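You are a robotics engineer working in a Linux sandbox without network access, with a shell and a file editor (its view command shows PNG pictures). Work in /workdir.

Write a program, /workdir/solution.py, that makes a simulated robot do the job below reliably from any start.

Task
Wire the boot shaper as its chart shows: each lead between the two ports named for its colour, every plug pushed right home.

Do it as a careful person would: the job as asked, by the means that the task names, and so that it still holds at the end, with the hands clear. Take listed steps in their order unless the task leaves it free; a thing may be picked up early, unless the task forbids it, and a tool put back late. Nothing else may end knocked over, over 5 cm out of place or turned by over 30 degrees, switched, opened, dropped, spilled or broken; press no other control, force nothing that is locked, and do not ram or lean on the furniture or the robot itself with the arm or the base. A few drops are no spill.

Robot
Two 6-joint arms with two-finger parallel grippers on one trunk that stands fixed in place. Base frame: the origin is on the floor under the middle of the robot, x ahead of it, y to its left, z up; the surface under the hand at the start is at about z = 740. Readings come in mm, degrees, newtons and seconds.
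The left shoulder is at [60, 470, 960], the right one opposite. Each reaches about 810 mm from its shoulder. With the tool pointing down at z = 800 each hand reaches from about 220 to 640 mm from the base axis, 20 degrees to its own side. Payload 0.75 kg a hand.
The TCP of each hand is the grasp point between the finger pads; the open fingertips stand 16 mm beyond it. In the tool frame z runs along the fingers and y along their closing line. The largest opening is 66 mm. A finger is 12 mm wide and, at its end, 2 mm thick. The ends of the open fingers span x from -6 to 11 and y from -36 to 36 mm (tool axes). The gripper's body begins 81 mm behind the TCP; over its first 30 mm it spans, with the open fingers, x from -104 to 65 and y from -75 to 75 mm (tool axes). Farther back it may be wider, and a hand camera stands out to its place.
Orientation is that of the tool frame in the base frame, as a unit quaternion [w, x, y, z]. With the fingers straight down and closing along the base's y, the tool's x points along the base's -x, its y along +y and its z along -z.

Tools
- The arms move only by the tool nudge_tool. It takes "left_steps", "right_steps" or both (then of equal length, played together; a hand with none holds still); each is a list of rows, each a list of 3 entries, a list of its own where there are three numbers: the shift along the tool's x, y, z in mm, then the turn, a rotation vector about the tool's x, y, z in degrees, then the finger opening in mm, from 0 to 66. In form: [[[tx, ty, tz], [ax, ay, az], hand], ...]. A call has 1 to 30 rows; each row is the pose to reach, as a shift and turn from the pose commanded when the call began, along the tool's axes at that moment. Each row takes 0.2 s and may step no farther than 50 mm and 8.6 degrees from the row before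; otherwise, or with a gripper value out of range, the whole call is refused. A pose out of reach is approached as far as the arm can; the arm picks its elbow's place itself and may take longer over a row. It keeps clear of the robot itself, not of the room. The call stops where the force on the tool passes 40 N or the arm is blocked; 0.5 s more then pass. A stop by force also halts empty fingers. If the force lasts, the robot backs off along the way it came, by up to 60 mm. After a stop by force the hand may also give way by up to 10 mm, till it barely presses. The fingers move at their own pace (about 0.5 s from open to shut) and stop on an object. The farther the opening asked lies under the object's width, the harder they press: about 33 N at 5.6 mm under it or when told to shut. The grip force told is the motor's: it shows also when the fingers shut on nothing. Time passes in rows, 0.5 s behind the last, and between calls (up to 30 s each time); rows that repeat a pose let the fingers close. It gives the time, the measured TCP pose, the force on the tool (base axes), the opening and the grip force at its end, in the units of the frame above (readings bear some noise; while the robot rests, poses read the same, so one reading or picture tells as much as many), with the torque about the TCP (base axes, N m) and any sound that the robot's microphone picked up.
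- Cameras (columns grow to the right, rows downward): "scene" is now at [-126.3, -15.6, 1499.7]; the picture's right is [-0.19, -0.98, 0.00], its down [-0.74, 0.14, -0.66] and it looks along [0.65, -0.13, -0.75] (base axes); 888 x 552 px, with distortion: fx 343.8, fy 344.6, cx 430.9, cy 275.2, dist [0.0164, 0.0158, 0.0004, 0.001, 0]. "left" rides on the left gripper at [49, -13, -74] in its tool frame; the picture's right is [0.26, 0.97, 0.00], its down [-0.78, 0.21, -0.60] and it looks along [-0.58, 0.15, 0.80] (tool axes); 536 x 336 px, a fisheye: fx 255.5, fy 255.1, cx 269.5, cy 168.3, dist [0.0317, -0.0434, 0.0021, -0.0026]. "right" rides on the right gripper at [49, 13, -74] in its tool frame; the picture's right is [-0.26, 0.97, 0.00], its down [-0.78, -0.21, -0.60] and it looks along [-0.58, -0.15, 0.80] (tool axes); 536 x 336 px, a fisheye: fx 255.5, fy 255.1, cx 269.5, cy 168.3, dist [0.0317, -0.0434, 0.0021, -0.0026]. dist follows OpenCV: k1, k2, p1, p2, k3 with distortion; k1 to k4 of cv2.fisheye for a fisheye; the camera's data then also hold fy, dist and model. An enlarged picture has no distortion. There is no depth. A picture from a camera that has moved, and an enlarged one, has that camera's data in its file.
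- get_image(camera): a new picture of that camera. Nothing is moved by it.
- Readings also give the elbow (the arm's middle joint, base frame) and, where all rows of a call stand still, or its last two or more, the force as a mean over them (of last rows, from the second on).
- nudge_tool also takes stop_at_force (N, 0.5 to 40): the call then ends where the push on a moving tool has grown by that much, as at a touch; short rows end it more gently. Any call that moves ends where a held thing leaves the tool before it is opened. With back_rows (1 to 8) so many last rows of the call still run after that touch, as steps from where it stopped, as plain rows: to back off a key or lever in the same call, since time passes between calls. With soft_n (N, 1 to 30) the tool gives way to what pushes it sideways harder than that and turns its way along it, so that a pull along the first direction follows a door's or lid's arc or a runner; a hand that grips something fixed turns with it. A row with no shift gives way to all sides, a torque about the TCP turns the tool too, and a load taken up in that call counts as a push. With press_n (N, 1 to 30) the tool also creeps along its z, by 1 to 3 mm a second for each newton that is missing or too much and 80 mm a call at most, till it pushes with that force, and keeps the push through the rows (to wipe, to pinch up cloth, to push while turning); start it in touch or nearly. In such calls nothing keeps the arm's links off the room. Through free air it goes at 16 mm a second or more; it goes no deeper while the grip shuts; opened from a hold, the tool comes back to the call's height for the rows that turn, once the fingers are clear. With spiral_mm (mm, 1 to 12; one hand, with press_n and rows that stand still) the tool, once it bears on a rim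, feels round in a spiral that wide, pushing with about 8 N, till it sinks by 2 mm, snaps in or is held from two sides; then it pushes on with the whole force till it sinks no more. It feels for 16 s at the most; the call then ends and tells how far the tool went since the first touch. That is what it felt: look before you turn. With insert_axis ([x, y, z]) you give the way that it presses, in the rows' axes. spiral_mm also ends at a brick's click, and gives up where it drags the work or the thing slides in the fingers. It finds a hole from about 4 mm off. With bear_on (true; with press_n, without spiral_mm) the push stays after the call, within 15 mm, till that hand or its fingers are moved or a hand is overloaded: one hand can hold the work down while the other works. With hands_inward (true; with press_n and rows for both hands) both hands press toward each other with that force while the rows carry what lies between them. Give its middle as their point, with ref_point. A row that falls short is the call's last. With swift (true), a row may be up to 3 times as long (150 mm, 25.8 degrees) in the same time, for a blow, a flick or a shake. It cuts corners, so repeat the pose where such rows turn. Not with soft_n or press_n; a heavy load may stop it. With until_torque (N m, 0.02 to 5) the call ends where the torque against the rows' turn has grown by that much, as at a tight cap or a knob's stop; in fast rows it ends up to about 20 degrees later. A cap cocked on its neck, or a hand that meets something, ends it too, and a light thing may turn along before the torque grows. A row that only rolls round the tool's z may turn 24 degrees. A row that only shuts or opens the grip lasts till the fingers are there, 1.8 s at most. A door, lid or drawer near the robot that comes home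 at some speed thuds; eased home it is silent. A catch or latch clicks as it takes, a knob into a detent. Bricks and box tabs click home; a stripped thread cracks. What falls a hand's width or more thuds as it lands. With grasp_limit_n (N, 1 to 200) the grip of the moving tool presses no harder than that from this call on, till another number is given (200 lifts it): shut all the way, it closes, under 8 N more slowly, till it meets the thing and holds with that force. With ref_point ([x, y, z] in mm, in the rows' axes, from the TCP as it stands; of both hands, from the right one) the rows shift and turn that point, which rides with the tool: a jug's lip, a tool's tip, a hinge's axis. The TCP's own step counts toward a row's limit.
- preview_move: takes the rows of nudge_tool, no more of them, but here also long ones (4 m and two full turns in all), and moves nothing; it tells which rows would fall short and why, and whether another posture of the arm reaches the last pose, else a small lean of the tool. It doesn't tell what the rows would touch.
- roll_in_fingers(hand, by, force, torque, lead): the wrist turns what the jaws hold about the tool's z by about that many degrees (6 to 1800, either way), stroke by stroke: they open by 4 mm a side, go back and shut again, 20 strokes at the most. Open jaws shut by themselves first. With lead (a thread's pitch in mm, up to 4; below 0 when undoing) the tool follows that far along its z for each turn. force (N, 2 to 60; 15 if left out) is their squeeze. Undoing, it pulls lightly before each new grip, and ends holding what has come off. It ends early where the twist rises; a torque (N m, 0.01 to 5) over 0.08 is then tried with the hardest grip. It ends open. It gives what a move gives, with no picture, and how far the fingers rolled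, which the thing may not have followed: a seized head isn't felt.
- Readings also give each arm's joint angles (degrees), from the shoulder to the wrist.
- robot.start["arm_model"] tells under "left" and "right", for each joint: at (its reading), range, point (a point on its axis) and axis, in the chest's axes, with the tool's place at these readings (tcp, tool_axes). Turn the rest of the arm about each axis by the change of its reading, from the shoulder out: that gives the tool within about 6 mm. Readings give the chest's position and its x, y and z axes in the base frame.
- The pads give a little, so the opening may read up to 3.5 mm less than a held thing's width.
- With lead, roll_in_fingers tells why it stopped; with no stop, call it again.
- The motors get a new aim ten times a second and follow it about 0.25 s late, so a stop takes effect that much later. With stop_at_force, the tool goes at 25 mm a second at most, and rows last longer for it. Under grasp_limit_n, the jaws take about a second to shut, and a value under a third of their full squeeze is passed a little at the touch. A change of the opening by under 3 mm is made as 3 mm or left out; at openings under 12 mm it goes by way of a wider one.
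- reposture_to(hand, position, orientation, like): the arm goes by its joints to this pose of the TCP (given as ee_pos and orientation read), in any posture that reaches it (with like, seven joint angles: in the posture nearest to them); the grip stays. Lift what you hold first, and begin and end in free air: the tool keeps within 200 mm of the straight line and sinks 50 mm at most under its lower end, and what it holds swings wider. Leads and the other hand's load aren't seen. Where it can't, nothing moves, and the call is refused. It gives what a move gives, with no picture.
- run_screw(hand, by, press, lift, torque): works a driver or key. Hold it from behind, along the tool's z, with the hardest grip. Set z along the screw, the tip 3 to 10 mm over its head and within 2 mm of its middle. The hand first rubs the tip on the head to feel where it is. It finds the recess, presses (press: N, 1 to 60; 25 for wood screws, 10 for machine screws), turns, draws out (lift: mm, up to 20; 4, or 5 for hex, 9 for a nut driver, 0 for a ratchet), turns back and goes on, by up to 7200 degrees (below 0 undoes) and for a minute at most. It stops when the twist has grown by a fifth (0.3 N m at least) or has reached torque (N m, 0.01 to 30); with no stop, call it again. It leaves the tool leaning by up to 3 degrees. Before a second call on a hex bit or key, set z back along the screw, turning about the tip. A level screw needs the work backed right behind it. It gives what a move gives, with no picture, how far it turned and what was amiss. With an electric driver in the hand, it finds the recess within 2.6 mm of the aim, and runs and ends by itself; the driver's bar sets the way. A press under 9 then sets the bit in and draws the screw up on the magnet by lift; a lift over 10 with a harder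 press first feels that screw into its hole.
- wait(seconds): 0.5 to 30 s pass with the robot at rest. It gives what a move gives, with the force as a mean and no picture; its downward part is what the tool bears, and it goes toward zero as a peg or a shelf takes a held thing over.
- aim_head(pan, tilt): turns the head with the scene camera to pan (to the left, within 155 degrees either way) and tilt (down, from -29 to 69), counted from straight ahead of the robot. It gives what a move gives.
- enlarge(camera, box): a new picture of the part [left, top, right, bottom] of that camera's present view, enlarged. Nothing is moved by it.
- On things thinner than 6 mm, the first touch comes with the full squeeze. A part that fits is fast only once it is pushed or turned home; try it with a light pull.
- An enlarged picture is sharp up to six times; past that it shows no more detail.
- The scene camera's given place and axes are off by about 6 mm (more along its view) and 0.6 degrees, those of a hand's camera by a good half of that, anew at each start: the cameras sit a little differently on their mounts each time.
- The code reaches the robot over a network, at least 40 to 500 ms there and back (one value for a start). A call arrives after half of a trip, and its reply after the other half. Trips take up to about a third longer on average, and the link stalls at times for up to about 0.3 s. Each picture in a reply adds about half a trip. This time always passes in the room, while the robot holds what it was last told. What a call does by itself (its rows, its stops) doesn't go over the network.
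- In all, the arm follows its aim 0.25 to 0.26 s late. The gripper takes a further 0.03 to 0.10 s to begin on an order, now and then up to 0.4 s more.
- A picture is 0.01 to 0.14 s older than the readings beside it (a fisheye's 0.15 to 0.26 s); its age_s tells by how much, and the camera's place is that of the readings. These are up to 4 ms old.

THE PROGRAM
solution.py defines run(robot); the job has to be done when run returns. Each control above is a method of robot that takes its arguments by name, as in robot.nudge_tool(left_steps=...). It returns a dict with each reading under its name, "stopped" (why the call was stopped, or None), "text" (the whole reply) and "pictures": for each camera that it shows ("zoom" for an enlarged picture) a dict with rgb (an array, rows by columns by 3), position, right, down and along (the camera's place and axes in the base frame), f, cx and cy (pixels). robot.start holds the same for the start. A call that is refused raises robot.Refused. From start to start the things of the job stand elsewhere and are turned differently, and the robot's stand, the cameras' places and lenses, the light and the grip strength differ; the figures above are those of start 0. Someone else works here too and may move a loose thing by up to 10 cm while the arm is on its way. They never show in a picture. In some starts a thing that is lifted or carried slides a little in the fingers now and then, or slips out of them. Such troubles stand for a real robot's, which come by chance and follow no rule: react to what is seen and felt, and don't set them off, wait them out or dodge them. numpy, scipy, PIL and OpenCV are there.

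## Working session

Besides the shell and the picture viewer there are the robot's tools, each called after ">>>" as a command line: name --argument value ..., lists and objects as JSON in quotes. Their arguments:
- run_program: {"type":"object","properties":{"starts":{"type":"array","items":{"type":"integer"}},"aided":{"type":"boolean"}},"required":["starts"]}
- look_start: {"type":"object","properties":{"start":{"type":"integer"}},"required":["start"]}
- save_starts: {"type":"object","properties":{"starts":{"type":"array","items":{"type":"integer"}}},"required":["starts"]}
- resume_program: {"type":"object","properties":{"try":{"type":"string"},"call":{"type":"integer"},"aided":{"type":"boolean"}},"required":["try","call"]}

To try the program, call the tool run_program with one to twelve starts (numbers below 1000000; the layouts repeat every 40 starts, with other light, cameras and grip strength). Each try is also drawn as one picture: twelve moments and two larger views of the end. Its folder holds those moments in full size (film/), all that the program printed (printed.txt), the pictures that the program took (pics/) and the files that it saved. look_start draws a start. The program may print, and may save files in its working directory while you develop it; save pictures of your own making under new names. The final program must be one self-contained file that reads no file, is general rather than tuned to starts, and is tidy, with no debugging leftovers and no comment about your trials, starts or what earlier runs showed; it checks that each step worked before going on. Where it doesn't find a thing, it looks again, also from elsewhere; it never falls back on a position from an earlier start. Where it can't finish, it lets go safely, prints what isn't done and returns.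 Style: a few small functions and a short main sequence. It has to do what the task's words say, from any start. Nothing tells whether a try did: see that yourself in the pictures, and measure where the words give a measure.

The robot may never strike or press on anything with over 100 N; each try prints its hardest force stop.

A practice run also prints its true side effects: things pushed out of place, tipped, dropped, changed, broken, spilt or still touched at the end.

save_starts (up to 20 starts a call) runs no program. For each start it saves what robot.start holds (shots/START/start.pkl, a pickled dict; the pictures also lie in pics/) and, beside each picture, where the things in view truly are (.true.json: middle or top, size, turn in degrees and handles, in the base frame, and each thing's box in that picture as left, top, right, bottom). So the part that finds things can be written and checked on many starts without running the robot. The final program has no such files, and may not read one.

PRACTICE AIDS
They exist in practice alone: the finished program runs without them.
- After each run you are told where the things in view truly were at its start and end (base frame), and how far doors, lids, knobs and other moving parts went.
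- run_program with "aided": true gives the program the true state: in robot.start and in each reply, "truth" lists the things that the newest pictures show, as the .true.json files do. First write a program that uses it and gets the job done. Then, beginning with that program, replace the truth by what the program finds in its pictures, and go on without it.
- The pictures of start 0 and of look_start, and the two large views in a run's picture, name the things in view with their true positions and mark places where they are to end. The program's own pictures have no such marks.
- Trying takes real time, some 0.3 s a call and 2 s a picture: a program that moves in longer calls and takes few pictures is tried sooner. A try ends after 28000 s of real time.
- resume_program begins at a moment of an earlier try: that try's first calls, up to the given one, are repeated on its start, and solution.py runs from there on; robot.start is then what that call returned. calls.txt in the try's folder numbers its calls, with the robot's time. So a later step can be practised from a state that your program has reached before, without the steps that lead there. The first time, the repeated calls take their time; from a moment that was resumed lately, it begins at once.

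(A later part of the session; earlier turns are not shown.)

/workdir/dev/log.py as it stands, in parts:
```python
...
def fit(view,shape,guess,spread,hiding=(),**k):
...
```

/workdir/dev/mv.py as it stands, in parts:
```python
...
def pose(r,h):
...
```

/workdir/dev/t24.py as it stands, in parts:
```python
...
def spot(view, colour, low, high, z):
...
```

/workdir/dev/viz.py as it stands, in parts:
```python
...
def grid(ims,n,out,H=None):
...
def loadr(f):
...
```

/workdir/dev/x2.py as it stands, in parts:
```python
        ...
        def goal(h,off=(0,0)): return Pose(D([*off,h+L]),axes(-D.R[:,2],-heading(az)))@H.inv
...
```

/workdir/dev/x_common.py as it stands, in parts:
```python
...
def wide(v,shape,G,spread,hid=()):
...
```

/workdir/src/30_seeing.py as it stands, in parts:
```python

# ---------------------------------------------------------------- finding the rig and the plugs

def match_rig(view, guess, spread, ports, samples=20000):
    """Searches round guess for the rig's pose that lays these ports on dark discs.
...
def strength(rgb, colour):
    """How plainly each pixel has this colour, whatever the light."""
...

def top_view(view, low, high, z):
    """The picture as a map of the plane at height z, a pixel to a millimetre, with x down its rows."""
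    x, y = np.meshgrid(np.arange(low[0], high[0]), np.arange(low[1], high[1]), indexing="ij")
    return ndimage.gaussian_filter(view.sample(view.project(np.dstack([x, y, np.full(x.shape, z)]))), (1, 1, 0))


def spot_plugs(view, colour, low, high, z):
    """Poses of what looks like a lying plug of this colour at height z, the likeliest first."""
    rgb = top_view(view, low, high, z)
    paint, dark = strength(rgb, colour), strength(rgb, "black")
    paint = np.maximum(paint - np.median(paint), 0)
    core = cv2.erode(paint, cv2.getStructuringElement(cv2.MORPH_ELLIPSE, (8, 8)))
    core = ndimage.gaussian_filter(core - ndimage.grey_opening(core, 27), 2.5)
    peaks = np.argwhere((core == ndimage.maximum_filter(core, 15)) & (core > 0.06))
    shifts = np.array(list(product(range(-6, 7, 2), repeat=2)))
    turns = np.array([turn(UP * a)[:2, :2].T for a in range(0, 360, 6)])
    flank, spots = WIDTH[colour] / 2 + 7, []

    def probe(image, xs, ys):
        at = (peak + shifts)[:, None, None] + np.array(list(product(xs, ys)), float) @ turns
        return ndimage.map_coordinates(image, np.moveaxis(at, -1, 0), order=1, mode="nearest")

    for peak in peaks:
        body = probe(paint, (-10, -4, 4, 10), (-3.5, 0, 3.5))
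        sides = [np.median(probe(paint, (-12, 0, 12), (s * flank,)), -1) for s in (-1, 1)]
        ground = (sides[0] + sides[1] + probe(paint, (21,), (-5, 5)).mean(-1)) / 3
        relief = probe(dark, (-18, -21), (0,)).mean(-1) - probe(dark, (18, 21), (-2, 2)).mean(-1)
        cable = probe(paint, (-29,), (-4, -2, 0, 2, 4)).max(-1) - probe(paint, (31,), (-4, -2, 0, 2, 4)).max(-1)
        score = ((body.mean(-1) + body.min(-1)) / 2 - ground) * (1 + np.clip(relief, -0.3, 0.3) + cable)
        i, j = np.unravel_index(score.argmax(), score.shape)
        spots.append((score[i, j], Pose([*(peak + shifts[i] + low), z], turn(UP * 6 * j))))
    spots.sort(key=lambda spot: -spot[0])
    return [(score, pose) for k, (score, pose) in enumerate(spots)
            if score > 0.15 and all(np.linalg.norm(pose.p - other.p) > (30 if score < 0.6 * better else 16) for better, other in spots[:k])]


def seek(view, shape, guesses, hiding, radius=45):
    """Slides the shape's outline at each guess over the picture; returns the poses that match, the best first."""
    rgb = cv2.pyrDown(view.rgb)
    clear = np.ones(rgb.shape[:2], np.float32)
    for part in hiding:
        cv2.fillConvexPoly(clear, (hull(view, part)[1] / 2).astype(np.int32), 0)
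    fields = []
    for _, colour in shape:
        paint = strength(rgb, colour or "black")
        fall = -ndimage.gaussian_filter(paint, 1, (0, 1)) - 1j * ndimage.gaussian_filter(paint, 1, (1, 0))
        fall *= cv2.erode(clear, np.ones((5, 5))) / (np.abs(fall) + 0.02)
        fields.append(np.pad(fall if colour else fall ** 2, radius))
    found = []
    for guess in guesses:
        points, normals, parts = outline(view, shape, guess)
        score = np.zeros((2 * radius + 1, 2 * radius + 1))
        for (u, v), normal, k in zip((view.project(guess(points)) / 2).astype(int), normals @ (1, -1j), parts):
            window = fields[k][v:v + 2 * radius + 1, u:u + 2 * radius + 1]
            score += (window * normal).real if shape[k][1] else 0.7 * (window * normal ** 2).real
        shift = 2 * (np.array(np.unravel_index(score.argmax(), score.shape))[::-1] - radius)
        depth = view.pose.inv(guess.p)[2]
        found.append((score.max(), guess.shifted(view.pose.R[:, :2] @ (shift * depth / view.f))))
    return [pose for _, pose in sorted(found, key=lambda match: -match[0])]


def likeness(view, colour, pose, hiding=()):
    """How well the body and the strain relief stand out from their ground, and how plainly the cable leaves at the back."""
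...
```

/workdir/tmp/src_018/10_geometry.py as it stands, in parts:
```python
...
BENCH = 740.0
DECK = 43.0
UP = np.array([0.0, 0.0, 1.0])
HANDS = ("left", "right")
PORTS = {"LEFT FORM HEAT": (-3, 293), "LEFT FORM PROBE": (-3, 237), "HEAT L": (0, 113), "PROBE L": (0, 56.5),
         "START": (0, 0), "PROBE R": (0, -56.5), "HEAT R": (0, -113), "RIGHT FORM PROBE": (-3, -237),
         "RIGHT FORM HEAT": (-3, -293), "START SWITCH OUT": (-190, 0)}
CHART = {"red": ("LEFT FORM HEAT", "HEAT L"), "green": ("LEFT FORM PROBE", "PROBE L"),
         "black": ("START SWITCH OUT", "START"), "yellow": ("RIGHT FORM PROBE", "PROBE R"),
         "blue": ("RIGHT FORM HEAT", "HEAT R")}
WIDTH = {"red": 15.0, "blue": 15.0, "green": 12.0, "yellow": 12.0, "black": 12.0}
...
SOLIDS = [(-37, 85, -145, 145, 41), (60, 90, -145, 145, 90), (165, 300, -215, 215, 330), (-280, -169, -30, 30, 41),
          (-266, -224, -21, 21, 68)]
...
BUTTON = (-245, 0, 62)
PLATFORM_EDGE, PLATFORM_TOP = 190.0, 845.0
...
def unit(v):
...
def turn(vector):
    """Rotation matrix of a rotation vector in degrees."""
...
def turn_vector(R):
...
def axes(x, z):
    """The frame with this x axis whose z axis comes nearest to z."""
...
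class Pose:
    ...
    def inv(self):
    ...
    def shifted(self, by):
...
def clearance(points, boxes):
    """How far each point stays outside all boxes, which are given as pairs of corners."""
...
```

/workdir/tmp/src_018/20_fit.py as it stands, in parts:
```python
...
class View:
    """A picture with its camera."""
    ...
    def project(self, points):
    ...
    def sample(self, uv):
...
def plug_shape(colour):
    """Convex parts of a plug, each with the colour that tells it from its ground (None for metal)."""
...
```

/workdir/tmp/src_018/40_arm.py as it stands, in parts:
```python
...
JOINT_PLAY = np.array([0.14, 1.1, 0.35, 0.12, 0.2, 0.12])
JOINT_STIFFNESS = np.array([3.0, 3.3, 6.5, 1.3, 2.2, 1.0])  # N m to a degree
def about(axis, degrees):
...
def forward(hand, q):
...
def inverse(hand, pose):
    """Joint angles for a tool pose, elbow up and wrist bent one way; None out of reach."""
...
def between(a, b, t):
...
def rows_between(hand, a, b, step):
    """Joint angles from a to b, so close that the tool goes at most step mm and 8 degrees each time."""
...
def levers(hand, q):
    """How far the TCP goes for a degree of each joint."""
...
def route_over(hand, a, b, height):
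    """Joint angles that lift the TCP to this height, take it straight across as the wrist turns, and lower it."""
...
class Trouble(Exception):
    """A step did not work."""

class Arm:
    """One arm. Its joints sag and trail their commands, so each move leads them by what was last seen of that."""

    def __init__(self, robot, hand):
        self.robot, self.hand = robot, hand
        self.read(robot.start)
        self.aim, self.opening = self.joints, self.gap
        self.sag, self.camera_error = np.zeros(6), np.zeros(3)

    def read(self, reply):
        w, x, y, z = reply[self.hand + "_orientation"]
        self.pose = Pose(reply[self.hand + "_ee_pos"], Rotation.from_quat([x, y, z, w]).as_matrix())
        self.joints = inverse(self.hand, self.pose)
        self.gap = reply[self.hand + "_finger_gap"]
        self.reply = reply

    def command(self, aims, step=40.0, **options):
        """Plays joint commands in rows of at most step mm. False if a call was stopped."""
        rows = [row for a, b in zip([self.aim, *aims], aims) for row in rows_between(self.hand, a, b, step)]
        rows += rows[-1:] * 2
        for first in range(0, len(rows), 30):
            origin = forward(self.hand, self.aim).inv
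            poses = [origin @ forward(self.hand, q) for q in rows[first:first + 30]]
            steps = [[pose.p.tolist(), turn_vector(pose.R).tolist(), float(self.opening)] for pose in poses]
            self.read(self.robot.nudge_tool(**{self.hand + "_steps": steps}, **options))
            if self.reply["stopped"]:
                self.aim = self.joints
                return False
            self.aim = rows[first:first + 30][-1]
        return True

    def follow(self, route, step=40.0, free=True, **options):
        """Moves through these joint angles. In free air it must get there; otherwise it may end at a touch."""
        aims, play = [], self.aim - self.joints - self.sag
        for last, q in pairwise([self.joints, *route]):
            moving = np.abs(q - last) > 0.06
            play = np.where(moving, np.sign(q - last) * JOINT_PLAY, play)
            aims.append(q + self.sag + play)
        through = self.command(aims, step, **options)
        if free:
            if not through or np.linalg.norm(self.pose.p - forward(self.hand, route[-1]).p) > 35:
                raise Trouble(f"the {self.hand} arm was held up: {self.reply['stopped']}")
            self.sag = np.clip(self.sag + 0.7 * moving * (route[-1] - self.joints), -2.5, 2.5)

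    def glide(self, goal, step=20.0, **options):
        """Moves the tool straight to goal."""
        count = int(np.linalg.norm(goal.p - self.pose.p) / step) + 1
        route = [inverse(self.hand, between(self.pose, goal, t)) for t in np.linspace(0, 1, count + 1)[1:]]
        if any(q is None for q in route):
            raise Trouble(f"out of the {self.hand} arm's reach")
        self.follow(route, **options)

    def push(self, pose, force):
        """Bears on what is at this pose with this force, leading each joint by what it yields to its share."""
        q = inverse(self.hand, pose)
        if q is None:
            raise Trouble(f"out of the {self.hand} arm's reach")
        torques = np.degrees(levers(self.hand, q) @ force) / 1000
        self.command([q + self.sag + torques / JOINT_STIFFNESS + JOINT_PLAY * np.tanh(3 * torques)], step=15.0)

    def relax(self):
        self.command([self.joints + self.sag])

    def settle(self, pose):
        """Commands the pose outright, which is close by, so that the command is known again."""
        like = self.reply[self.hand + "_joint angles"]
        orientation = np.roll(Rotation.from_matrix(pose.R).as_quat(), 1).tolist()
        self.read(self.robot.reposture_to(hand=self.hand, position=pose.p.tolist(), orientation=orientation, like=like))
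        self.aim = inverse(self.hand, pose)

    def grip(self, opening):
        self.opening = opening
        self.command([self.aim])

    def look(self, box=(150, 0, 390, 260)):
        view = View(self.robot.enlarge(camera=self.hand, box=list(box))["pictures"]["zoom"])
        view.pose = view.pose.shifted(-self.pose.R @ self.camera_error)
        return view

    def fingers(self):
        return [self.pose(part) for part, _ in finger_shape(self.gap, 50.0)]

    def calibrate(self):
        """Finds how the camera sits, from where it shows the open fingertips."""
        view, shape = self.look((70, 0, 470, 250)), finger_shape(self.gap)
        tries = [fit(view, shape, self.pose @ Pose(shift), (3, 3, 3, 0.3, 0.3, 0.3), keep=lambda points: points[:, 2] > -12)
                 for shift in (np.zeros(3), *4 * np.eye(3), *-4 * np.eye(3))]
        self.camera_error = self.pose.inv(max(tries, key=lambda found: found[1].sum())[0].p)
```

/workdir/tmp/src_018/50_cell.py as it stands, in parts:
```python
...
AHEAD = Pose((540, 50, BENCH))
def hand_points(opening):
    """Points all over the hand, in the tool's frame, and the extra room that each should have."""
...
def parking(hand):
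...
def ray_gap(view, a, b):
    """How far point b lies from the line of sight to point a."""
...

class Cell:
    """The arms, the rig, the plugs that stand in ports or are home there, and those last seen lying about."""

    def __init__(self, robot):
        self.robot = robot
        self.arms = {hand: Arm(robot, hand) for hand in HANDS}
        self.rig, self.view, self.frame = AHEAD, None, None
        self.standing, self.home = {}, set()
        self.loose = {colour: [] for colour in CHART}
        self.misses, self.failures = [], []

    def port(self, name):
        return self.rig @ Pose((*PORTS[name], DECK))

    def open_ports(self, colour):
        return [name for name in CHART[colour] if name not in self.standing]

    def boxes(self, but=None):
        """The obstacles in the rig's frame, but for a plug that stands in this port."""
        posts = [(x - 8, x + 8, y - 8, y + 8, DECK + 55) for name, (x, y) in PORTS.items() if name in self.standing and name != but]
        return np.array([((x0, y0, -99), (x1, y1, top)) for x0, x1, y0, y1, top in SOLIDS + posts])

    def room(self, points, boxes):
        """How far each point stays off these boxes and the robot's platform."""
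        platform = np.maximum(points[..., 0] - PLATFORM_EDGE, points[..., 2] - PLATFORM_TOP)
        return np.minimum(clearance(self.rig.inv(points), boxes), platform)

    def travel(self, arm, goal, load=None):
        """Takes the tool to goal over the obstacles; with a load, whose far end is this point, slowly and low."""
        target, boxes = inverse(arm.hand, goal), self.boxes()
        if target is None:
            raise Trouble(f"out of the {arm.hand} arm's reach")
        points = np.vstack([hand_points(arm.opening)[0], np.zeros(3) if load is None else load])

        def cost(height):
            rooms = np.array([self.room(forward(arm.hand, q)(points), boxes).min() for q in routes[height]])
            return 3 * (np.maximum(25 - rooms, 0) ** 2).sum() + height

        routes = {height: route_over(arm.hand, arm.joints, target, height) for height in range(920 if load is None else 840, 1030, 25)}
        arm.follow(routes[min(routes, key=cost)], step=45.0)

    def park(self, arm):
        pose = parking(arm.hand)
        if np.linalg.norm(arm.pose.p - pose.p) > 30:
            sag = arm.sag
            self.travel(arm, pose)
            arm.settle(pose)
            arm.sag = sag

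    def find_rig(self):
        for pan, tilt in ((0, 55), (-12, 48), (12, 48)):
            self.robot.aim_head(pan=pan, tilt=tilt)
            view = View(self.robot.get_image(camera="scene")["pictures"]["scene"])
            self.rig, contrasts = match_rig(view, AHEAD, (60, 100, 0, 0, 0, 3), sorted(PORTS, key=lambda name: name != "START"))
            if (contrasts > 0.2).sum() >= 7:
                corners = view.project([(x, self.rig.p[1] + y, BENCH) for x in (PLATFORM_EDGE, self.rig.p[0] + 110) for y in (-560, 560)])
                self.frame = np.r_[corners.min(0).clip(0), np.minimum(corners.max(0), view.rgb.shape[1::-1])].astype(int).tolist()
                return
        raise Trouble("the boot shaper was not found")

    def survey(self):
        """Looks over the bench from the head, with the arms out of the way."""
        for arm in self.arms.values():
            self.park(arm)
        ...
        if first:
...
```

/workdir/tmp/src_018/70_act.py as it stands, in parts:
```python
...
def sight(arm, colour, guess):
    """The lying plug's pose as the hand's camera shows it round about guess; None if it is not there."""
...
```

View /workdir/tmp/a.png

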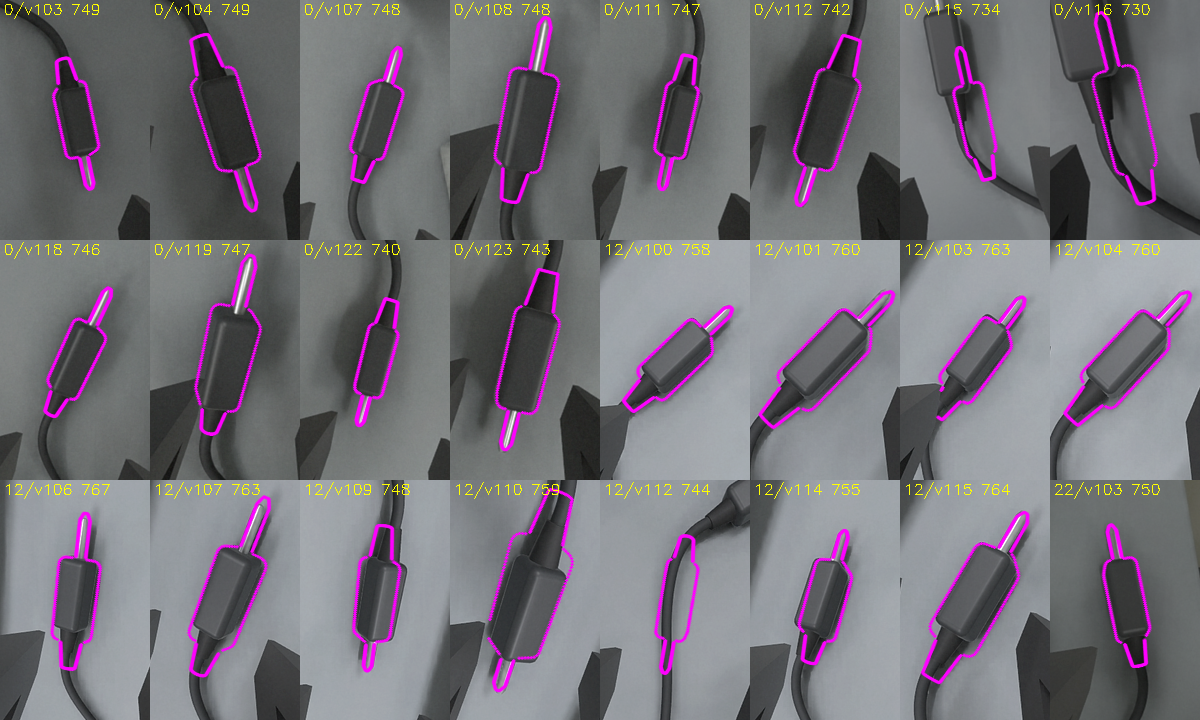

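```bash
cd /workdir; cat >> src/30_seeing.py <<'E'


def cable_map(rgb, colour):
    """Numbers the stretches of cable of this colour in a top view."""
    paint = strength(rgb, colour)
    ridge = paint - ndimage.grey_opening(paint, 11)
    stretches = ndimage.label((ridge > 0.09) & (ridge > 0.55 * ndimage.maximum_filter(ridge, 9)), np.ones((3, 3)))[0]
    return np.where(np.bincount(stretches.ravel())[stretches] > 40, stretches, 0)


def lies_over(upper, lower):
    """Whether one cable runs through a break in the other."""
    broken = ndimage.maximum_filter(lower, 13) > ndimage.minimum_filter(np.where(lower, lower, lower.max()), 13)
    return (broken & (upper > 0)).sum()


def cable_poses(cable, low):
    """Poses along the fairly straight parts of a cable."""
    points, poses = np.argwhere(cable) + low, []
    for point in points[::7]:
        near = points[np.linalg.norm(points - point, axis=1) < 12]
        if len(near) > 40 and all(np.linalg.norm(point - pose.p[:2]) > 12 for pose in poses):
            variances, ways = np.linalg.eigh(np.cov(near.T))
            if variances[1] > 9 * variances[0]:
                poses.append(Pose((*near.mean(0), BENCH + 2), axes((*ways[:, 1], 0), UP)))
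    return poses
E
cat > dev/t27.py <<'E'
exec(open('dev/viz.py').read())
ims=[]
COL=dict(red=(0,0,255),green=(0,255,0),blue=(255,0,0),yellow=(0,255,255),black=(255,0,255))
for f in ['018_start0/v003','018_start7/v003','018_start12/v003','018_start22/v003','021_start5/v001','021_start31/v001','021_start18/v001']:
    v,_=loadr('runs/'+f); rig=match_rig(v,AHEAD,(60,100,0,0,0,3),sorted(PORTS,key=lambda n:n!='START'))[0]
    low,high=(int(max(200,rig.p[0]-328)),int(rig.p[1]-540)),(int(rig.p[0]+30),int(rig.p[1]+540))
    rgb=top_view(v,low,high,BENCH+2); M={c:cable_map(rgb,c) for c in CHART}
    print(f,[(a,b,int(lies_over(M[a],M[b]))) for a in M for b in M if a!=b and lies_over(M[a],M[b])])
    im=(255*(rgb[...,::-1]/255)**.8).astype(np.uint8).copy()
    for c in M:
        im[M[c]>0]=COL[c]
        for p in cable_poses(M[c],low): cv2.circle(im,tuple((p.p[:2]-low).astype(int)[::-1].tolist()),1,(255,255,255),-1)
    ims.append(im[::-1,::-1].copy())
grid(ims,2,'tmp/a.png',260)
E
python dev/t27.py
```

```text
018_start0/v003 [('red', 'black', 638), ('red', 'blue', 40), ('green', 'black', 107), ('green', 'blue', 78), ('black', 'red', 3), ('black', 'blue', 45), ('yellow', 'black', 667), ('yellow', 'blue', 40), ('blue', 'red', 1), ('blue', 'black', 107)]
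018_start7/v003 [('red', 'black', 1869), ('red', 'yellow', 43), ('green', 'red', 45), ('green', 'black', 564), ('green', 'yellow', 70), ('black', 'red', 78), ('black', 'green', 2), ('black', 'yellow', 55), ('yellow', 'green', 48), ('yellow', 'black', 2907), ('blue', 'red', 51), ('blue', 'black', 92), ('blue', 'yellow', 41)]
018_start12/v003 [('red', 'black', 76), ('green', 'red', 75), ('green', 'black', 163), ('green', 'blue', 24), ('black', 'red', 43), ('black', 'blue', 7), ('blue', 'red', 45), ('blue', 'green', 23), ('blue', 'black', 18)]
018_start22/v003 [('red', 'black', 850), ('red', 'yellow', 81), ('red', 'blue', 92), ('green', 'black', 45), ('green', 'yellow', 60), ('green', 'blue', 5), ('black', 'red', 22), ('black', 'yellow', 30), ('black', 'blue', 109), ('yellow', 'black', 255), ('yellow', 'blue', 166), ('blue', 'red', 12), ('blue', 'green', 46), ('blue', 'black', 92), ('blue', 'yellow', 14)]
021_start5/v001 [('red', 'black', 66), ('green', 'black', 81), ('yellow', 'black', 37), ('blue', 'black', 69)]
021_start31/v001 [('red', 'black', 445), ('red', 'yellow', 63), ('green', 'black', 73), ('black', 'yellow', 8), ('yellow', 'black', 1896), ('blue', 'black', 60)]
021_start18/v001 [('red', 'black', 292), ('green', 'black', 64), ('yellow', 'green', 48), ('yellow', 'black', 534), ('blue', 'black', 25)]
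```

View /workdir/tmp/a.png

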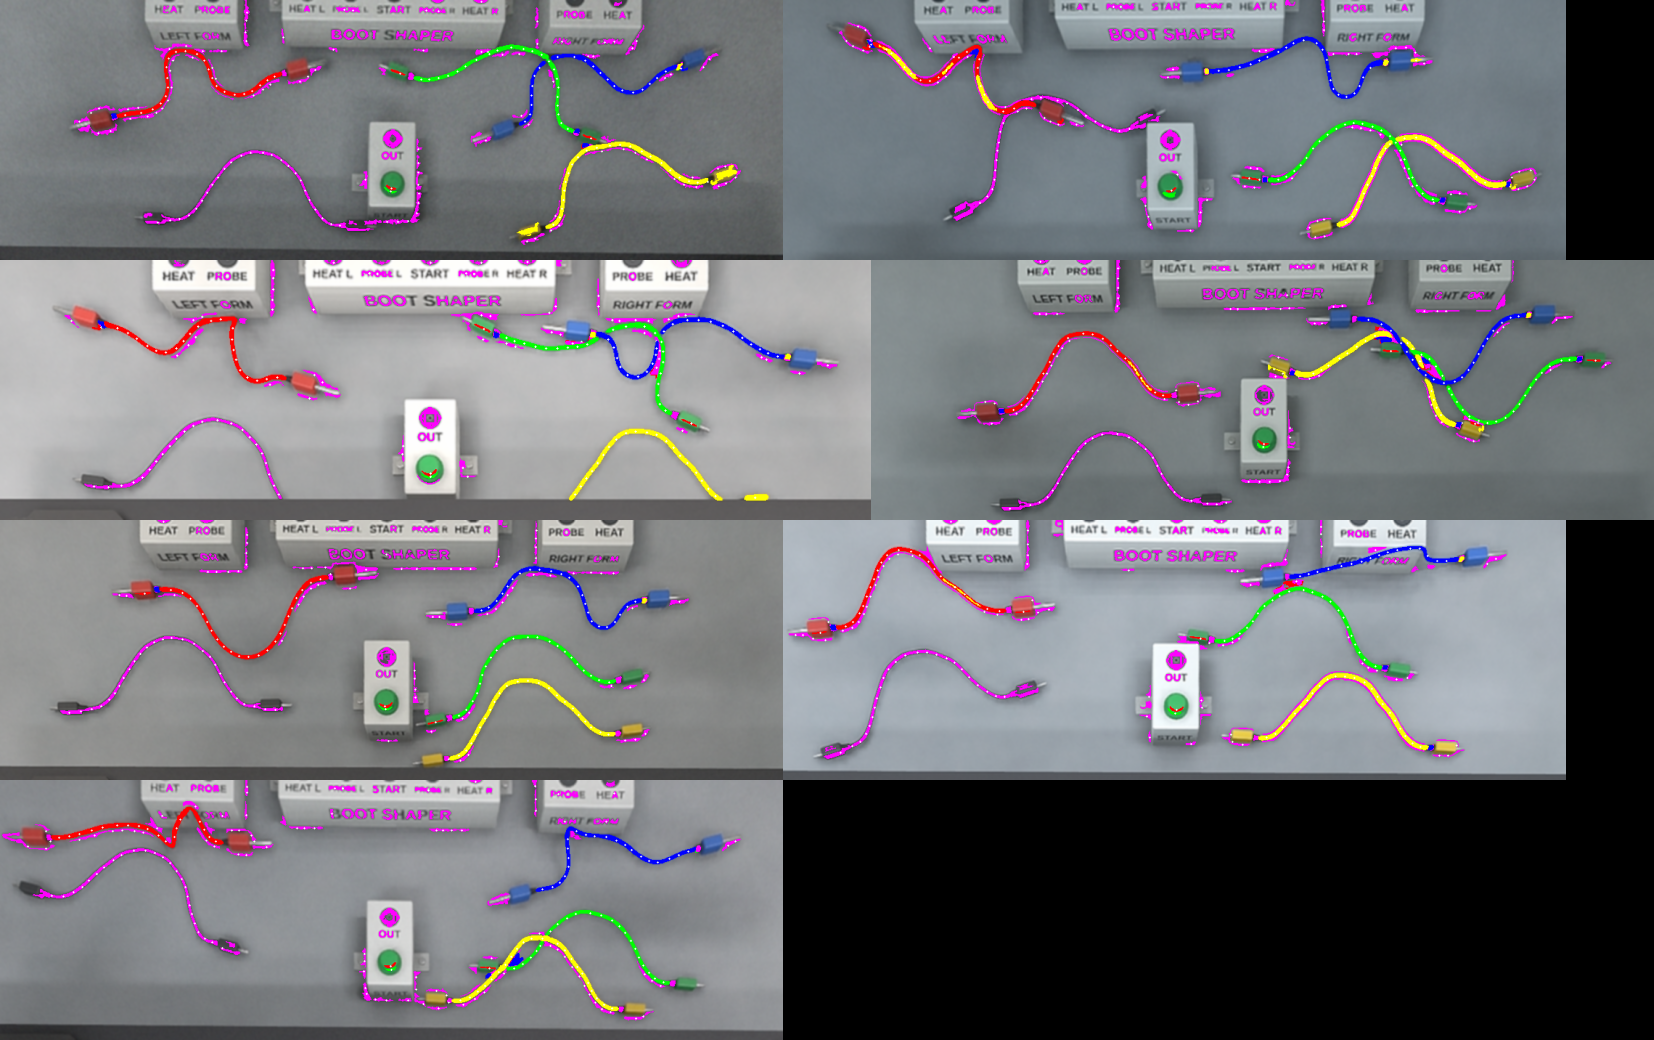

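```bash
cd /workdir; python - <<'E'
import re
s=open('src/30_seeing.py').read()
a=s.index('def cable_map'); b=s.index('def cable_poses')
s=s[:a]+'''def cable_maps(rgb, free):
    """For each colour, a top view in which the stretches of its cable on the free bench are numbered."""
    paints = np.array([strength(rgb, colour) for colour in CHART])
    paints = np.maximum(paints - np.median(paints, (1, 2), keepdims=True), 0)
    maps = {}
    for colour, paint in zip(CHART, paints):
        ridge = paint - ndimage.grey_opening(paint, 11)
        cable = free & (ridge > 0.11) & (paint == paints.max(0)) & (paint > 0.55 * ndimage.maximum_filter(paints.max(0), 7))
        stretches = ndimage.label(cable, np.ones((3, 3)))[0]
        maps[colour] = np.where(np.bincount(stretches.ravel())[stretches] > (150 if colour == "black" else 40), stretches, 0)
    return maps


def lies_over(upper, lower):
    """Whether one cable runs through a break in the other."""
    broken = ndimage.maximum_filter(lower, 19) > ndimage.minimum_filter(np.where(lower, lower, lower.max()), 19)
    return (broken & (upper > 0)).sum()


'''+s[b:]
open('src/30_seeing.py','w').write(s)
s=open('dev/t27.py').read()
s=s.replace("M={c:cable_map(rgb,c) for c in CHART}","""x,y=np.meshgrid(np.arange(low[0],high[0]),np.arange(low[1],high[1]),indexing='ij'); P=np.dstack([x,y,np.full(x.shape,BENCH+2)])
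    B=np.array([((x0, y0, -99), (x1, y1, top)) for x0, x1, y0, y1, top in SOLIDS]); free=np.all([clearance(rig.inv(P+(v.pose.p-P)*t),B)>10 for t in (0,.045)],0); M=cable_maps(rgb,free)""")
open('dev/t27.py','w').write(s)
E
python dev/t27.py
```

```text
018_start0/v003 [('black', 'yellow', 201)]
018_start7/v003 [('red', 'black', 83), ('green', 'yellow', 117), ('black', 'red', 152)]
018_start12/v003 [('green', 'blue', 58), ('blue', 'green', 67)]
018_start22/v003 [('green', 'yellow', 70), ('blue', 'green', 87), ('blue', 'yellow', 108)]
021_start5/v001 []
021_start31/v001 []
021_start18/v001 [('yellow', 'green', 101)]
```

View /workdir/tmp/a.png

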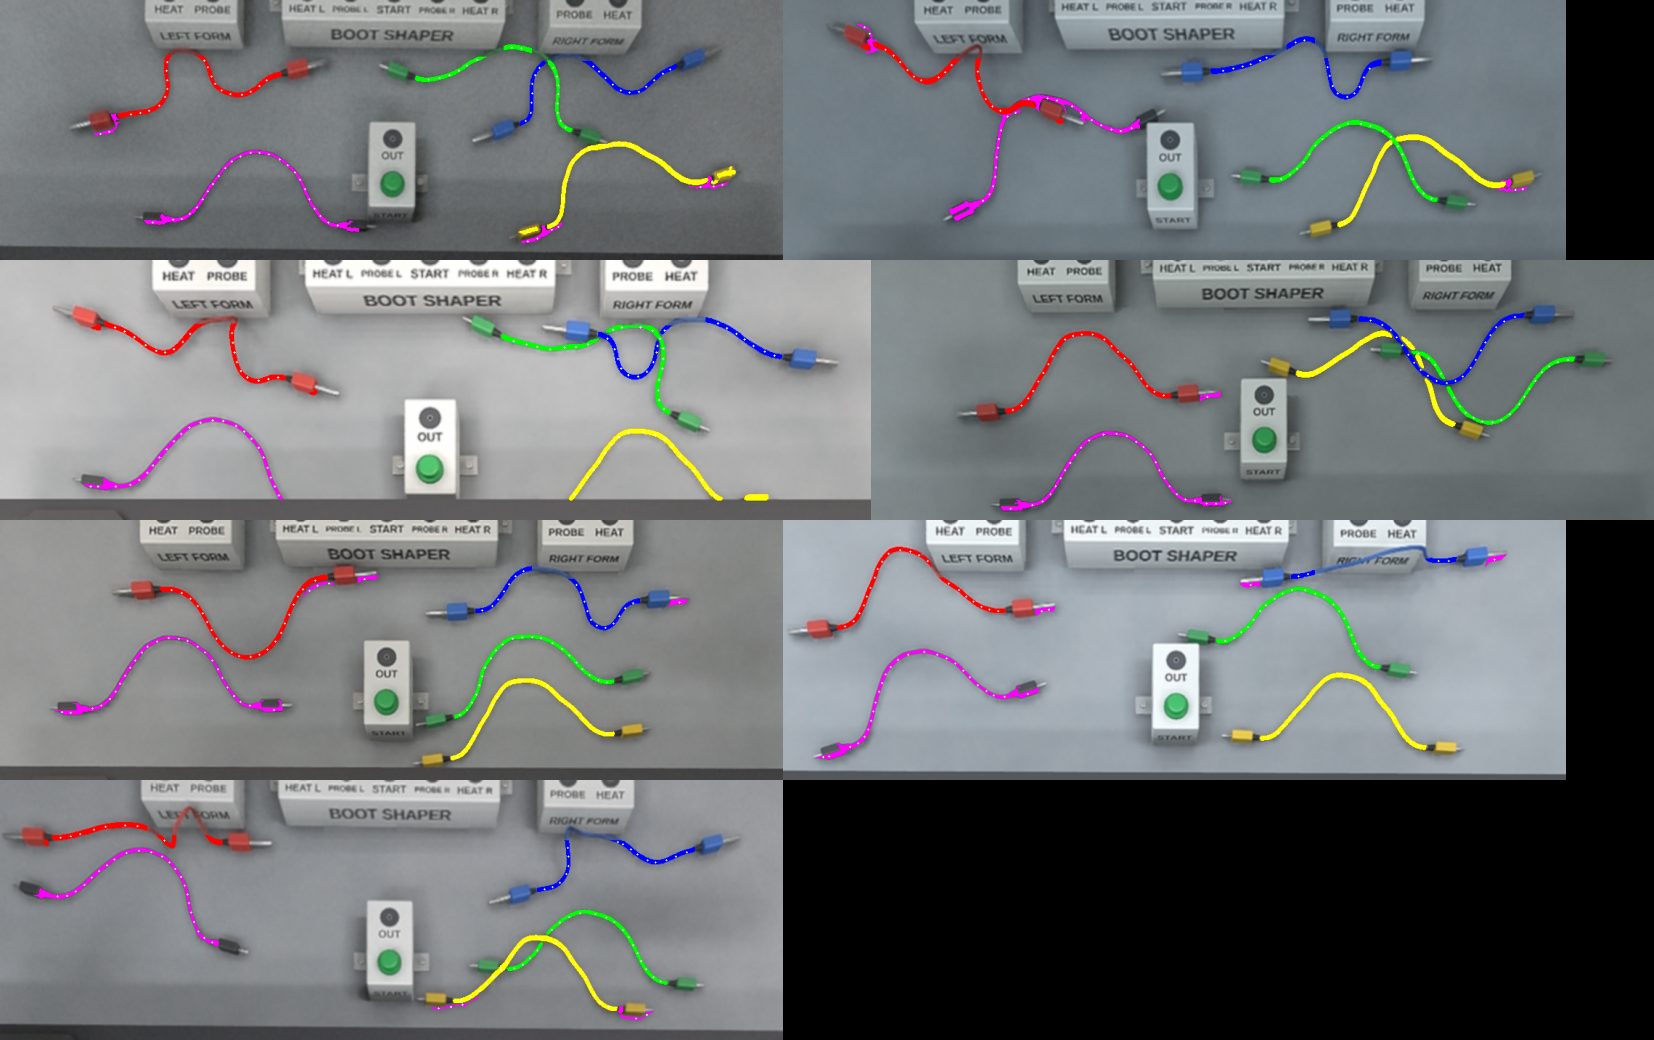

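```bash
cd /workdir; cp -r src tmp/src_021; python - <<'E'
s=open('src/30_seeing.py').read()
a=s.index('def cable_maps')
s=s[:a]+'''def sight(view, colour, guess, hiding=(), depths=(0,), radius=14):
    """The pose of a lying plug that the picture shows round about guess, and its likeness."""
    shape, ray = plug_shape(colour), unit(guess.p - view.pose.p)
    guesses = [guess.shifted(depth * ray) @ Pose(R=about(2, yaw)) for depth in depths for yaw in range(-18, 19, 6)]
    starts = seek(view, shape, guesses, hiding, radius)
    if len(depths) > 1:
        fits = [fit(view, shape, start, (3, 2, 4, 2, 4, 4), hiding) for start in starts[:3]]
    else:
        fits = [(start, np.zeros(3)) for start in starts]
    rated = [(pose, likeness(view, colour, pose, hiding), shares) for pose, shares in fits]
    return max(rated, key=lambda found: (found[1] + found[2]) @ WEIGHTS)[:2]


def cable_maps(rgb, bare):
    """For each colour, a top view in which the stretches of its cable are numbered. Black counts on the bare bench only."""
    paints = np.array([strength(rgb, colour) for colour in CHART])
    paints = np.maximum(paints - np.median(paints, (1, 2), keepdims=True), 0)
    maps = {}
    for colour, paint in zip(CHART, paints):
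        ridge = paint - ndimage.grey_opening(paint, 11)
        cable = (ridge > 0.11) & (paint == paints.max(0)) & (paint > 0.55 * ndimage.maximum_filter(paints.max(0), 7))
        stretches = ndimage.label(cable & bare if colour == "black" else cable, np.ones((3, 3)))[0]
        maps[colour] = np.where(np.bincount(stretches.ravel())[stretches] > (350 if colour == "black" else 60), stretches, 0)
    return maps


def lies_over(upper, lower):
    """Whether one cable runs through a break in the other."""
    broken = ndimage.maximum_filter(lower, 19) > ndimage.minimum_filter(np.where(lower, lower, lower.max()), 19)
    return (broken & (upper > 0)).sum() > 25


def cable_poses(points):
    """Poses along the fairly straight parts of a cable, which is given as points."""
    poses = []
    for point in points[::7]:
        near = points[np.linalg.norm(points - point, axis=1) < 12]
        if len(near) > 40 and all(np.linalg.norm(point - pose.p) > 10 for pose in poses):
            variances, ways = np.linalg.eigh(np.cov(near.T))
            if variances[2] > 9 * variances[1]:
                poses.append(Pose(near.mean(0), axes(ways[:, 2], UP)))
    return poses
'''
s=s.replace('''def seek(view, shape, guesses, hiding, radius=45):''','''def seek(view, shape, guesses, hiding, radius):''')
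s=s.replace('''def top_view(view, low, high, z):
    """The picture as a map of the plane at height z, a pixel to a millimetre, with x down its rows."""
    x, y = np.meshgrid(np.arange(low[0], high[0]), np.arange(low[1], high[1]), indexing="ij")
    return ndimage.gaussian_filter(view.sample(view.project(np.dstack([x, y, np.full(x.shape, z)]))), (1, 1, 0))
''','''def plane(low, high, z):
    """A level grid of points, a millimetre apart, with x down its rows."""
    x, y = np.meshgrid(np.arange(low[0], high[0]), np.arange(low[1], high[1]), indexing="ij")
    return np.dstack([x, y, np.full(x.shape, z)])


def top_view(view, grid):
    return ndimage.gaussian_filter(view.sample(view.project(grid)), (1, 1, 0))
''')
s=s.replace('''def spot_plugs(view, colour, low, high, z):
    """Poses of what looks like a lying plug of this colour at height z, the likeliest first."""
    rgb = top_view(view, low, high, z)''','''def spot_plugs(view, colour, grid):
    """Scores and poses of what looks like a plug of this colour lying in the grid's plane, the likeliest first."""
    rgb = top_view(view, grid)''')
s=s.replace("Pose([*(peak + shifts[i] + low), z], turn(UP * 6 * j))","Pose(grid[0, 0] + (*(peak + shifts[i]), 0), turn(UP * 6 * j))")
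s=s.replace('''finding the rig and the plugs
''','''finding the rig, the plugs and the cables

WEIGHTS = np.array([2, 1, 1])

''')
open('src/30_seeing.py','w').write(s)

s=open('src/40_arm.py').read()
a=s.index('class Arm:')
s=s[:a]+'''class Arm:
    """One arm. Its joints sag and trail their commands, so each move leads them by what was last seen of that."""

    def __init__(self, robot, hand):
        self.robot, self.hand, self.snapped = robot, hand, False
        self.read(robot.start)
        self.aim, self.opening = self.joints, self.gap
        self.sag, self.camera_error = np.zeros(6), np.zeros(3)

    def read(self, reply):
        w, x, y, z = reply[self.hand + "_orientation"]
        self.pose = Pose(reply[self.hand + "_ee_pos"], Rotation.from_quat([x, y, z, w]).as_matrix())
        self.joints = inverse(self.hand, self.pose)
        self.gap = reply[self.hand + "_finger_gap"]
        self.snapped |= "snap" in reply["text"]
        self.reply = reply

    def solve(self, pose):
        joints = inverse(self.hand, pose)
        if joints is None:
            raise Trouble(f"out of the {self.hand} arm's reach")
        return joints

    def command(self, aims, step=40.0, **options):
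        """Plays joint commands in rows of at most step mm. False if a call was stopped."""
        rows = [row for a, b in zip([self.aim, *aims], aims) for row in rows_between(self.hand, a, b, step)]
        rows += rows[-1:] * 2
        for first in range(0, len(rows), 30):
            origin = forward(self.hand, self.aim).inv
            poses = [origin @ forward(self.hand, q) for q in rows[first:first + 30]]
            steps = [[pose.p.tolist(), turn_vector(pose.R).tolist(), float(self.opening)] for pose in poses]
            self.read(self.robot.nudge_tool(**{self.hand + "_steps": steps}, **options))
            if self.reply["stopped"]:
                self.aim = self.joints
                if "row's line" in self.reply["text"] and len(aims) > 1:
                    a, b = (forward(self.hand, q).p for q in aims[-2:])
                    self.aim = aims[-2] + (aims[-1] - aims[-2]) * ((self.pose.p - a) @ (b - a)) / ((b - a) @ (b - a))
                return False
            self.aim = rows[first:first + 30][-1]
        return True

    def follow(self, route, step=40.0, free=True, **options):
        """Moves through these joint angles. In free air it must get there; otherwise it may end at a touch."""
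        aims, play = [], np.clip(self.aim - self.joints - self.sag, -1.5 * JOINT_PLAY - 0.1, 1.5 * JOINT_PLAY + 0.1)
        for last, q in pairwise([self.joints, *route]):
            moving = np.abs(q - last) > 0.06
            play = np.where(moving, np.sign(q - last) * JOINT_PLAY, play)
            aims.append(q + self.sag + play)
        through = self.command(aims, step, **options)
        if free:
            if not through or np.linalg.norm(self.pose.p - forward(self.hand, route[-1]).p) > 35:
                raise Trouble(f"the {self.hand} arm was held up: {self.reply['stopped']}")
            self.sag = np.clip(self.sag + 0.7 * moving * (route[-1] - self.joints), -2.5, 2.5)

    def glide(self, goal, step=20.0, **options):
        """Moves the tool straight to goal."""
        count = int(np.linalg.norm(goal.p - self.pose.p) / step) + 1
        self.follow([self.solve(between(self.pose, goal, t)) for t in np.linspace(0, 1, count + 1)[1:]], **options)

    def touch_down(self, pose):
        """Lowers the tool through this pose until it meets the bench; a stop well above it is tried once more."""
        for _ in range(2):
            self.glide(pose.shifted(-20 * UP), step=5, free=False, stop_at_force=7)
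            if self.pose.p[2] < pose.p[2] + 5:
                break
        self.command([self.joints + self.sag])

    def push(self, pose, force):
        """Bears for a second on what is at this pose, leading each joint by what it yields to its share of the force."""
        rest = self.solve(pose)
        torques = np.degrees(levers(self.hand, rest) @ force) / 1000
        lead = torques / JOINT_STIFFNESS + JOINT_PLAY * np.tanh(3 * torques)
        self.command([rest + self.sag + lead] * 5 + [rest + self.sag], step=15.0)

    def settle(self, pose):
        """Commands the pose outright, which is close by, so that the command is known again."""
        like = self.reply[self.hand + "_joint angles"]
        orientation = np.roll(Rotation.from_matrix(pose.R).as_quat(), 1).tolist()
        self.read(self.robot.reposture_to(hand=self.hand, position=pose.p.tolist(), orientation=orientation, like=like))
        self.aim = self.solve(pose)

    def grip(self, opening):
        self.opening = opening
        self.command([self.aim])

    def look(self, box=(150, 0, 390, 260)):
        """This part of the hand camera's view, enlarged; without a box, all of it."""
        reply = self.robot.enlarge(camera=self.hand, box=list(box)) if box else self.robot.get_image(camera=self.hand)
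        self.snapped |= "snap" in reply["text"]
        view = View(reply["pictures"]["zoom" if box else self.hand])
        view.pose = view.pose.shifted(-self.pose.R @ self.camera_error)
        return view

'''+s[s.index('    def fingers(self):'):]
open('src/40_arm.py','w').write(s)

s=open('src/50_cell.py').read()
a=s.index('class Cell:')
s=s[:a]+'''class Cell:
    """The arms, the rig, the ports whose plugs are home, and the plugs and cables last seen lying about."""

    def __init__(self, robot):
        self.robot = robot
        self.arms = {hand: Arm(robot, hand) for hand in HANDS}
        self.rig, self.wide, self.view = AHEAD, None, None
        self.home, self.loose, self.cables = set(), {}, {}
        self.tries, self.misses, self.failures = dict.fromkeys(CHART, 0), [], []

    def port(self, name):
        return self.rig @ Pose((*PORTS[name], DECK))

    def open_ports(self, colour):
        return [name for name in CHART[colour] if name not in self.home]

    def anchor(self, colour):
        """Where the lead is already fast, or None."""
        return next((self.port(name).p for name in CHART[colour] if name in self.home), None)

    def room(self, points):
        """How far each point stays off the rig, the plugs in it and the robot's platform."""
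        posts = [(x - 8, x + 8, y - 8, y + 8, DECK + 55) for name, (x, y) in PORTS.items() if name in self.home]
        boxes = np.array([((x0, y0, -99), (x1, y1, top)) for x0, x1, y0, y1, top in SOLIDS + posts])
        platform = np.maximum(points[..., 0] - PLATFORM_EDGE, points[..., 2] - PLATFORM_TOP)
        return np.minimum(clearance(self.rig.inv(points), boxes), platform)

    def bench(self, z):
        """A grid over the part of the bench where the leads can be."""
        x, y = self.rig.p[:2].round()
        return plane((max(PLATFORM_EDGE - 30, x - 330), y - 540), (x + 110, y + 540), z)

    def travel(self, arm, goal, load=None):
        """Takes the tool to goal over the obstacles; with a load, whose far end is this point, as low as it can."""
        points = np.vstack([hand_points(arm.opening)[0], np.zeros(3) if load is None else load])

        def cost(height):
            rooms = np.array([self.room(forward(arm.hand, q)(points)).min() for q in routes[height]])
            return 3 * (np.maximum(25 - rooms, 0) ** 2).sum() + height

        heights = range(920 if load is None else 840, 1030, 25)
        routes = {height: route_over(arm.hand, arm.joints, arm.solve(goal), height) for height in heights}
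        arm.follow(routes[min(routes, key=cost)], step=45.0)

    def park(self, arm):
        pose = parking(arm.hand)
        if np.linalg.norm(arm.pose.p - pose.p) > 30:
            sag = arm.sag
            self.travel(arm, pose)
            arm.settle(pose)
            arm.sag = sag

    def enlarge(self, low, high):
        """The head camera's view between these corners."""
        box = np.r_[np.maximum(low, 0), np.minimum(high, self.wide.rgb.shape[1::-1])].astype(int).tolist()
        return View(self.robot.enlarge(camera="scene", box=box)["pictures"]["zoom"])

    def find_rig(self):
        for pan, tilt in ((0, 55), (-12, 48), (12, 48)):
            self.robot.aim_head(pan=pan, tilt=tilt)
            self.wide = View(self.robot.get_image(camera="scene")["pictures"]["scene"])
            names = sorted(PORTS, key=lambda name: name != "START")
            self.rig, contrasts = match_rig(self.wide, AHEAD, (60, 100, 0, 0, 0, 3), names)
            if (contrasts > 0.2).sum() >= 7:
                return
        raise Trouble("the boot shaper was not found")

    def survey(self):
        """Looks over the bench from the head, with the arms out of the way."""
        for arm in self.arms.values():
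            self.park(arm)
        corners = self.wide.project([(x, self.rig.p[1] + y, BENCH) for x in (PLATFORM_EDGE, self.rig.p[0] + 110) for y in (-560, 560)])
        first, self.view = self.view is None, self.enlarge(corners.min(0), corners.max(0))
        if first:
            self.rig = match_rig(self.view, self.rig, (4, 4, 0, 0, 0, 1), list(PORTS))[0]
        self.loose = {colour: self.candidates(self.view, colour)[:len(self.open_ports(colour))] for colour in CHART}
        self.cables = self.trace(self.view, self.bench(BENCH + 2))

    def trace(self, view, grid):
        """The maps of the cables over this grid."""
        coarse = grid[::4, ::4]
        bare = np.minimum(self.room(coarse), self.room(coarse + (view.pose.p - coarse) * 34 / (view.pose.p[2] - BENCH))) > 10
        return cable_maps(top_view(view, grid), bare.repeat(4, 0).repeat(4, 1)[:grid.shape[0], :grid.shape[1]])

    def candidates(self, view, colour):
        """What looks like a loose plug of this colour in a picture of the bench, the likeliest first."""
        if not self.open_ports(colour):
            return []
        fixed = [(self.port(name)((0, 0, z)), 18) for name in self.home for z in (5, 20, 35)]
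        fixed += [(self.port(name).p, 16) for name in PORTS if colour == "black"] + [(self.rig(BUTTON), 26)]
        found = []
        for score, pose in spot_plugs(view, colour, self.bench(BENCH + WIDTH[colour] / 2)):
            on_deck = pose.shifted((view.pose.p - pose.p) * DECK / (view.pose.p[2] - pose.p[2]))
            if self.room(on_deck.p - 12 * UP) < -2 and on_deck.p[0] > PLATFORM_EDGE:
                pose = on_deck
            if self.room(pose.p) > -4 and all(ray_gap(view, pose.p, point) > radius for point, radius in fixed):
                misses = sum(name == colour and np.linalg.norm(pose.p - point) < 20 for name, point in self.misses)
                found.append((score * 0.6 ** misses, pose))
        return [pose for score, pose in sorted(found, key=lambda spot: -spot[0]) if score > 0.25]

    def confirm(self, colour, view=None):
        """Keeps those candidates that prove to be plugs, in the given picture or else in close-ups from the head."""
        plugs = []
        for guess in self.candidates(view or self.view, colour)[:5]:
            middle = self.wide.project(guess.p)
            close = view or self.enlarge(middle - (74, 46), middle + (74, 46))
            pose, rating = max((sight(close, colour, guess @ Pose(R=about(2, yaw))) for yaw in (0, 180)),
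                               key=lambda found: found[1] @ WEIGHTS)
            if rating[0] > 0.72 and rating @ WEIGHTS > 2.7 and all(np.linalg.norm(pose.p - plug.p) > 12 for plug in plugs):
                plugs.append(Pose((*pose.p[:2], guess.p[2]), pose.R))
            if len(plugs) == len(self.open_ports(colour)):
                break
        self.loose[colour] = plugs

    def search(self, colour):
        """Looks with the hands' cameras where the platform and the switch hide the bench from the head."""
        side = np.sign(sum(PORTS[name][1] for name in CHART[colour]) or 1)
        for y in side * np.array([400, 200, -200, -400]):
            arm = self.arms["left" if y > 0 else "right"]
            self.travel(arm, Pose((300, y, 930), axes((0, np.sign(y), 0), -UP)))
            self.confirm(colour, arm.look((90, 0, 450, 230)))
            if abs(y) < 300:
                self.park(arm)
            if self.loose[colour]:
                break
'''
open('src/50_cell.py','w').write(s)
E
cat dev/t15.py
```

```text
# offline: first plan for each colour on the saved starts
exec(open('dev/viz.py').read())
import sys,time
rigs=pickle.load(open('tmp/rigs2.pkl','rb'))
class Rb: pass
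for s in map(int,sys.argv[1:]):
    rb=Rb(); rb.start=pickle.load(open(f'shots/{s}/start.pkl','rb')); c=Cell(rb); c.rig=Pose(*rigs[s]); v=View(rb.start['pictures']['scene'])
    t=time.time()
    for col in CHART: c.loose[col]=c.plugs_in(v,col)
    print(s,c.rig.p,'%.1fs'%(time.time()-t))
    for col in CHART:
        t=time.time(); P=Plan(c,col)
        yaw=lambda p:int(np.degrees(np.arctan2(p.R[1,0],p.R[0,0])))
        f=lambda p:f"({p.p[0]:.0f},{p.p[1]:.0f},{yaw(p)})"
        try:
            h,p,g,goal=P.best(); r=f"{h} {f(p)} t{g.tilt}/{g.turned} c{g.cost:.0f} -> {goal if isinstance(goal,str) else f(goal)}"
        except Trouble as e: r=str(e)
        print('  ',col,' '.join(f(p) for p in c.loose[col]),'|',r,'|',{(h[0],p[-7:]):int(x) for (h,p),x in P.stances.items()},'%.1fs'%(time.time()-t))
```

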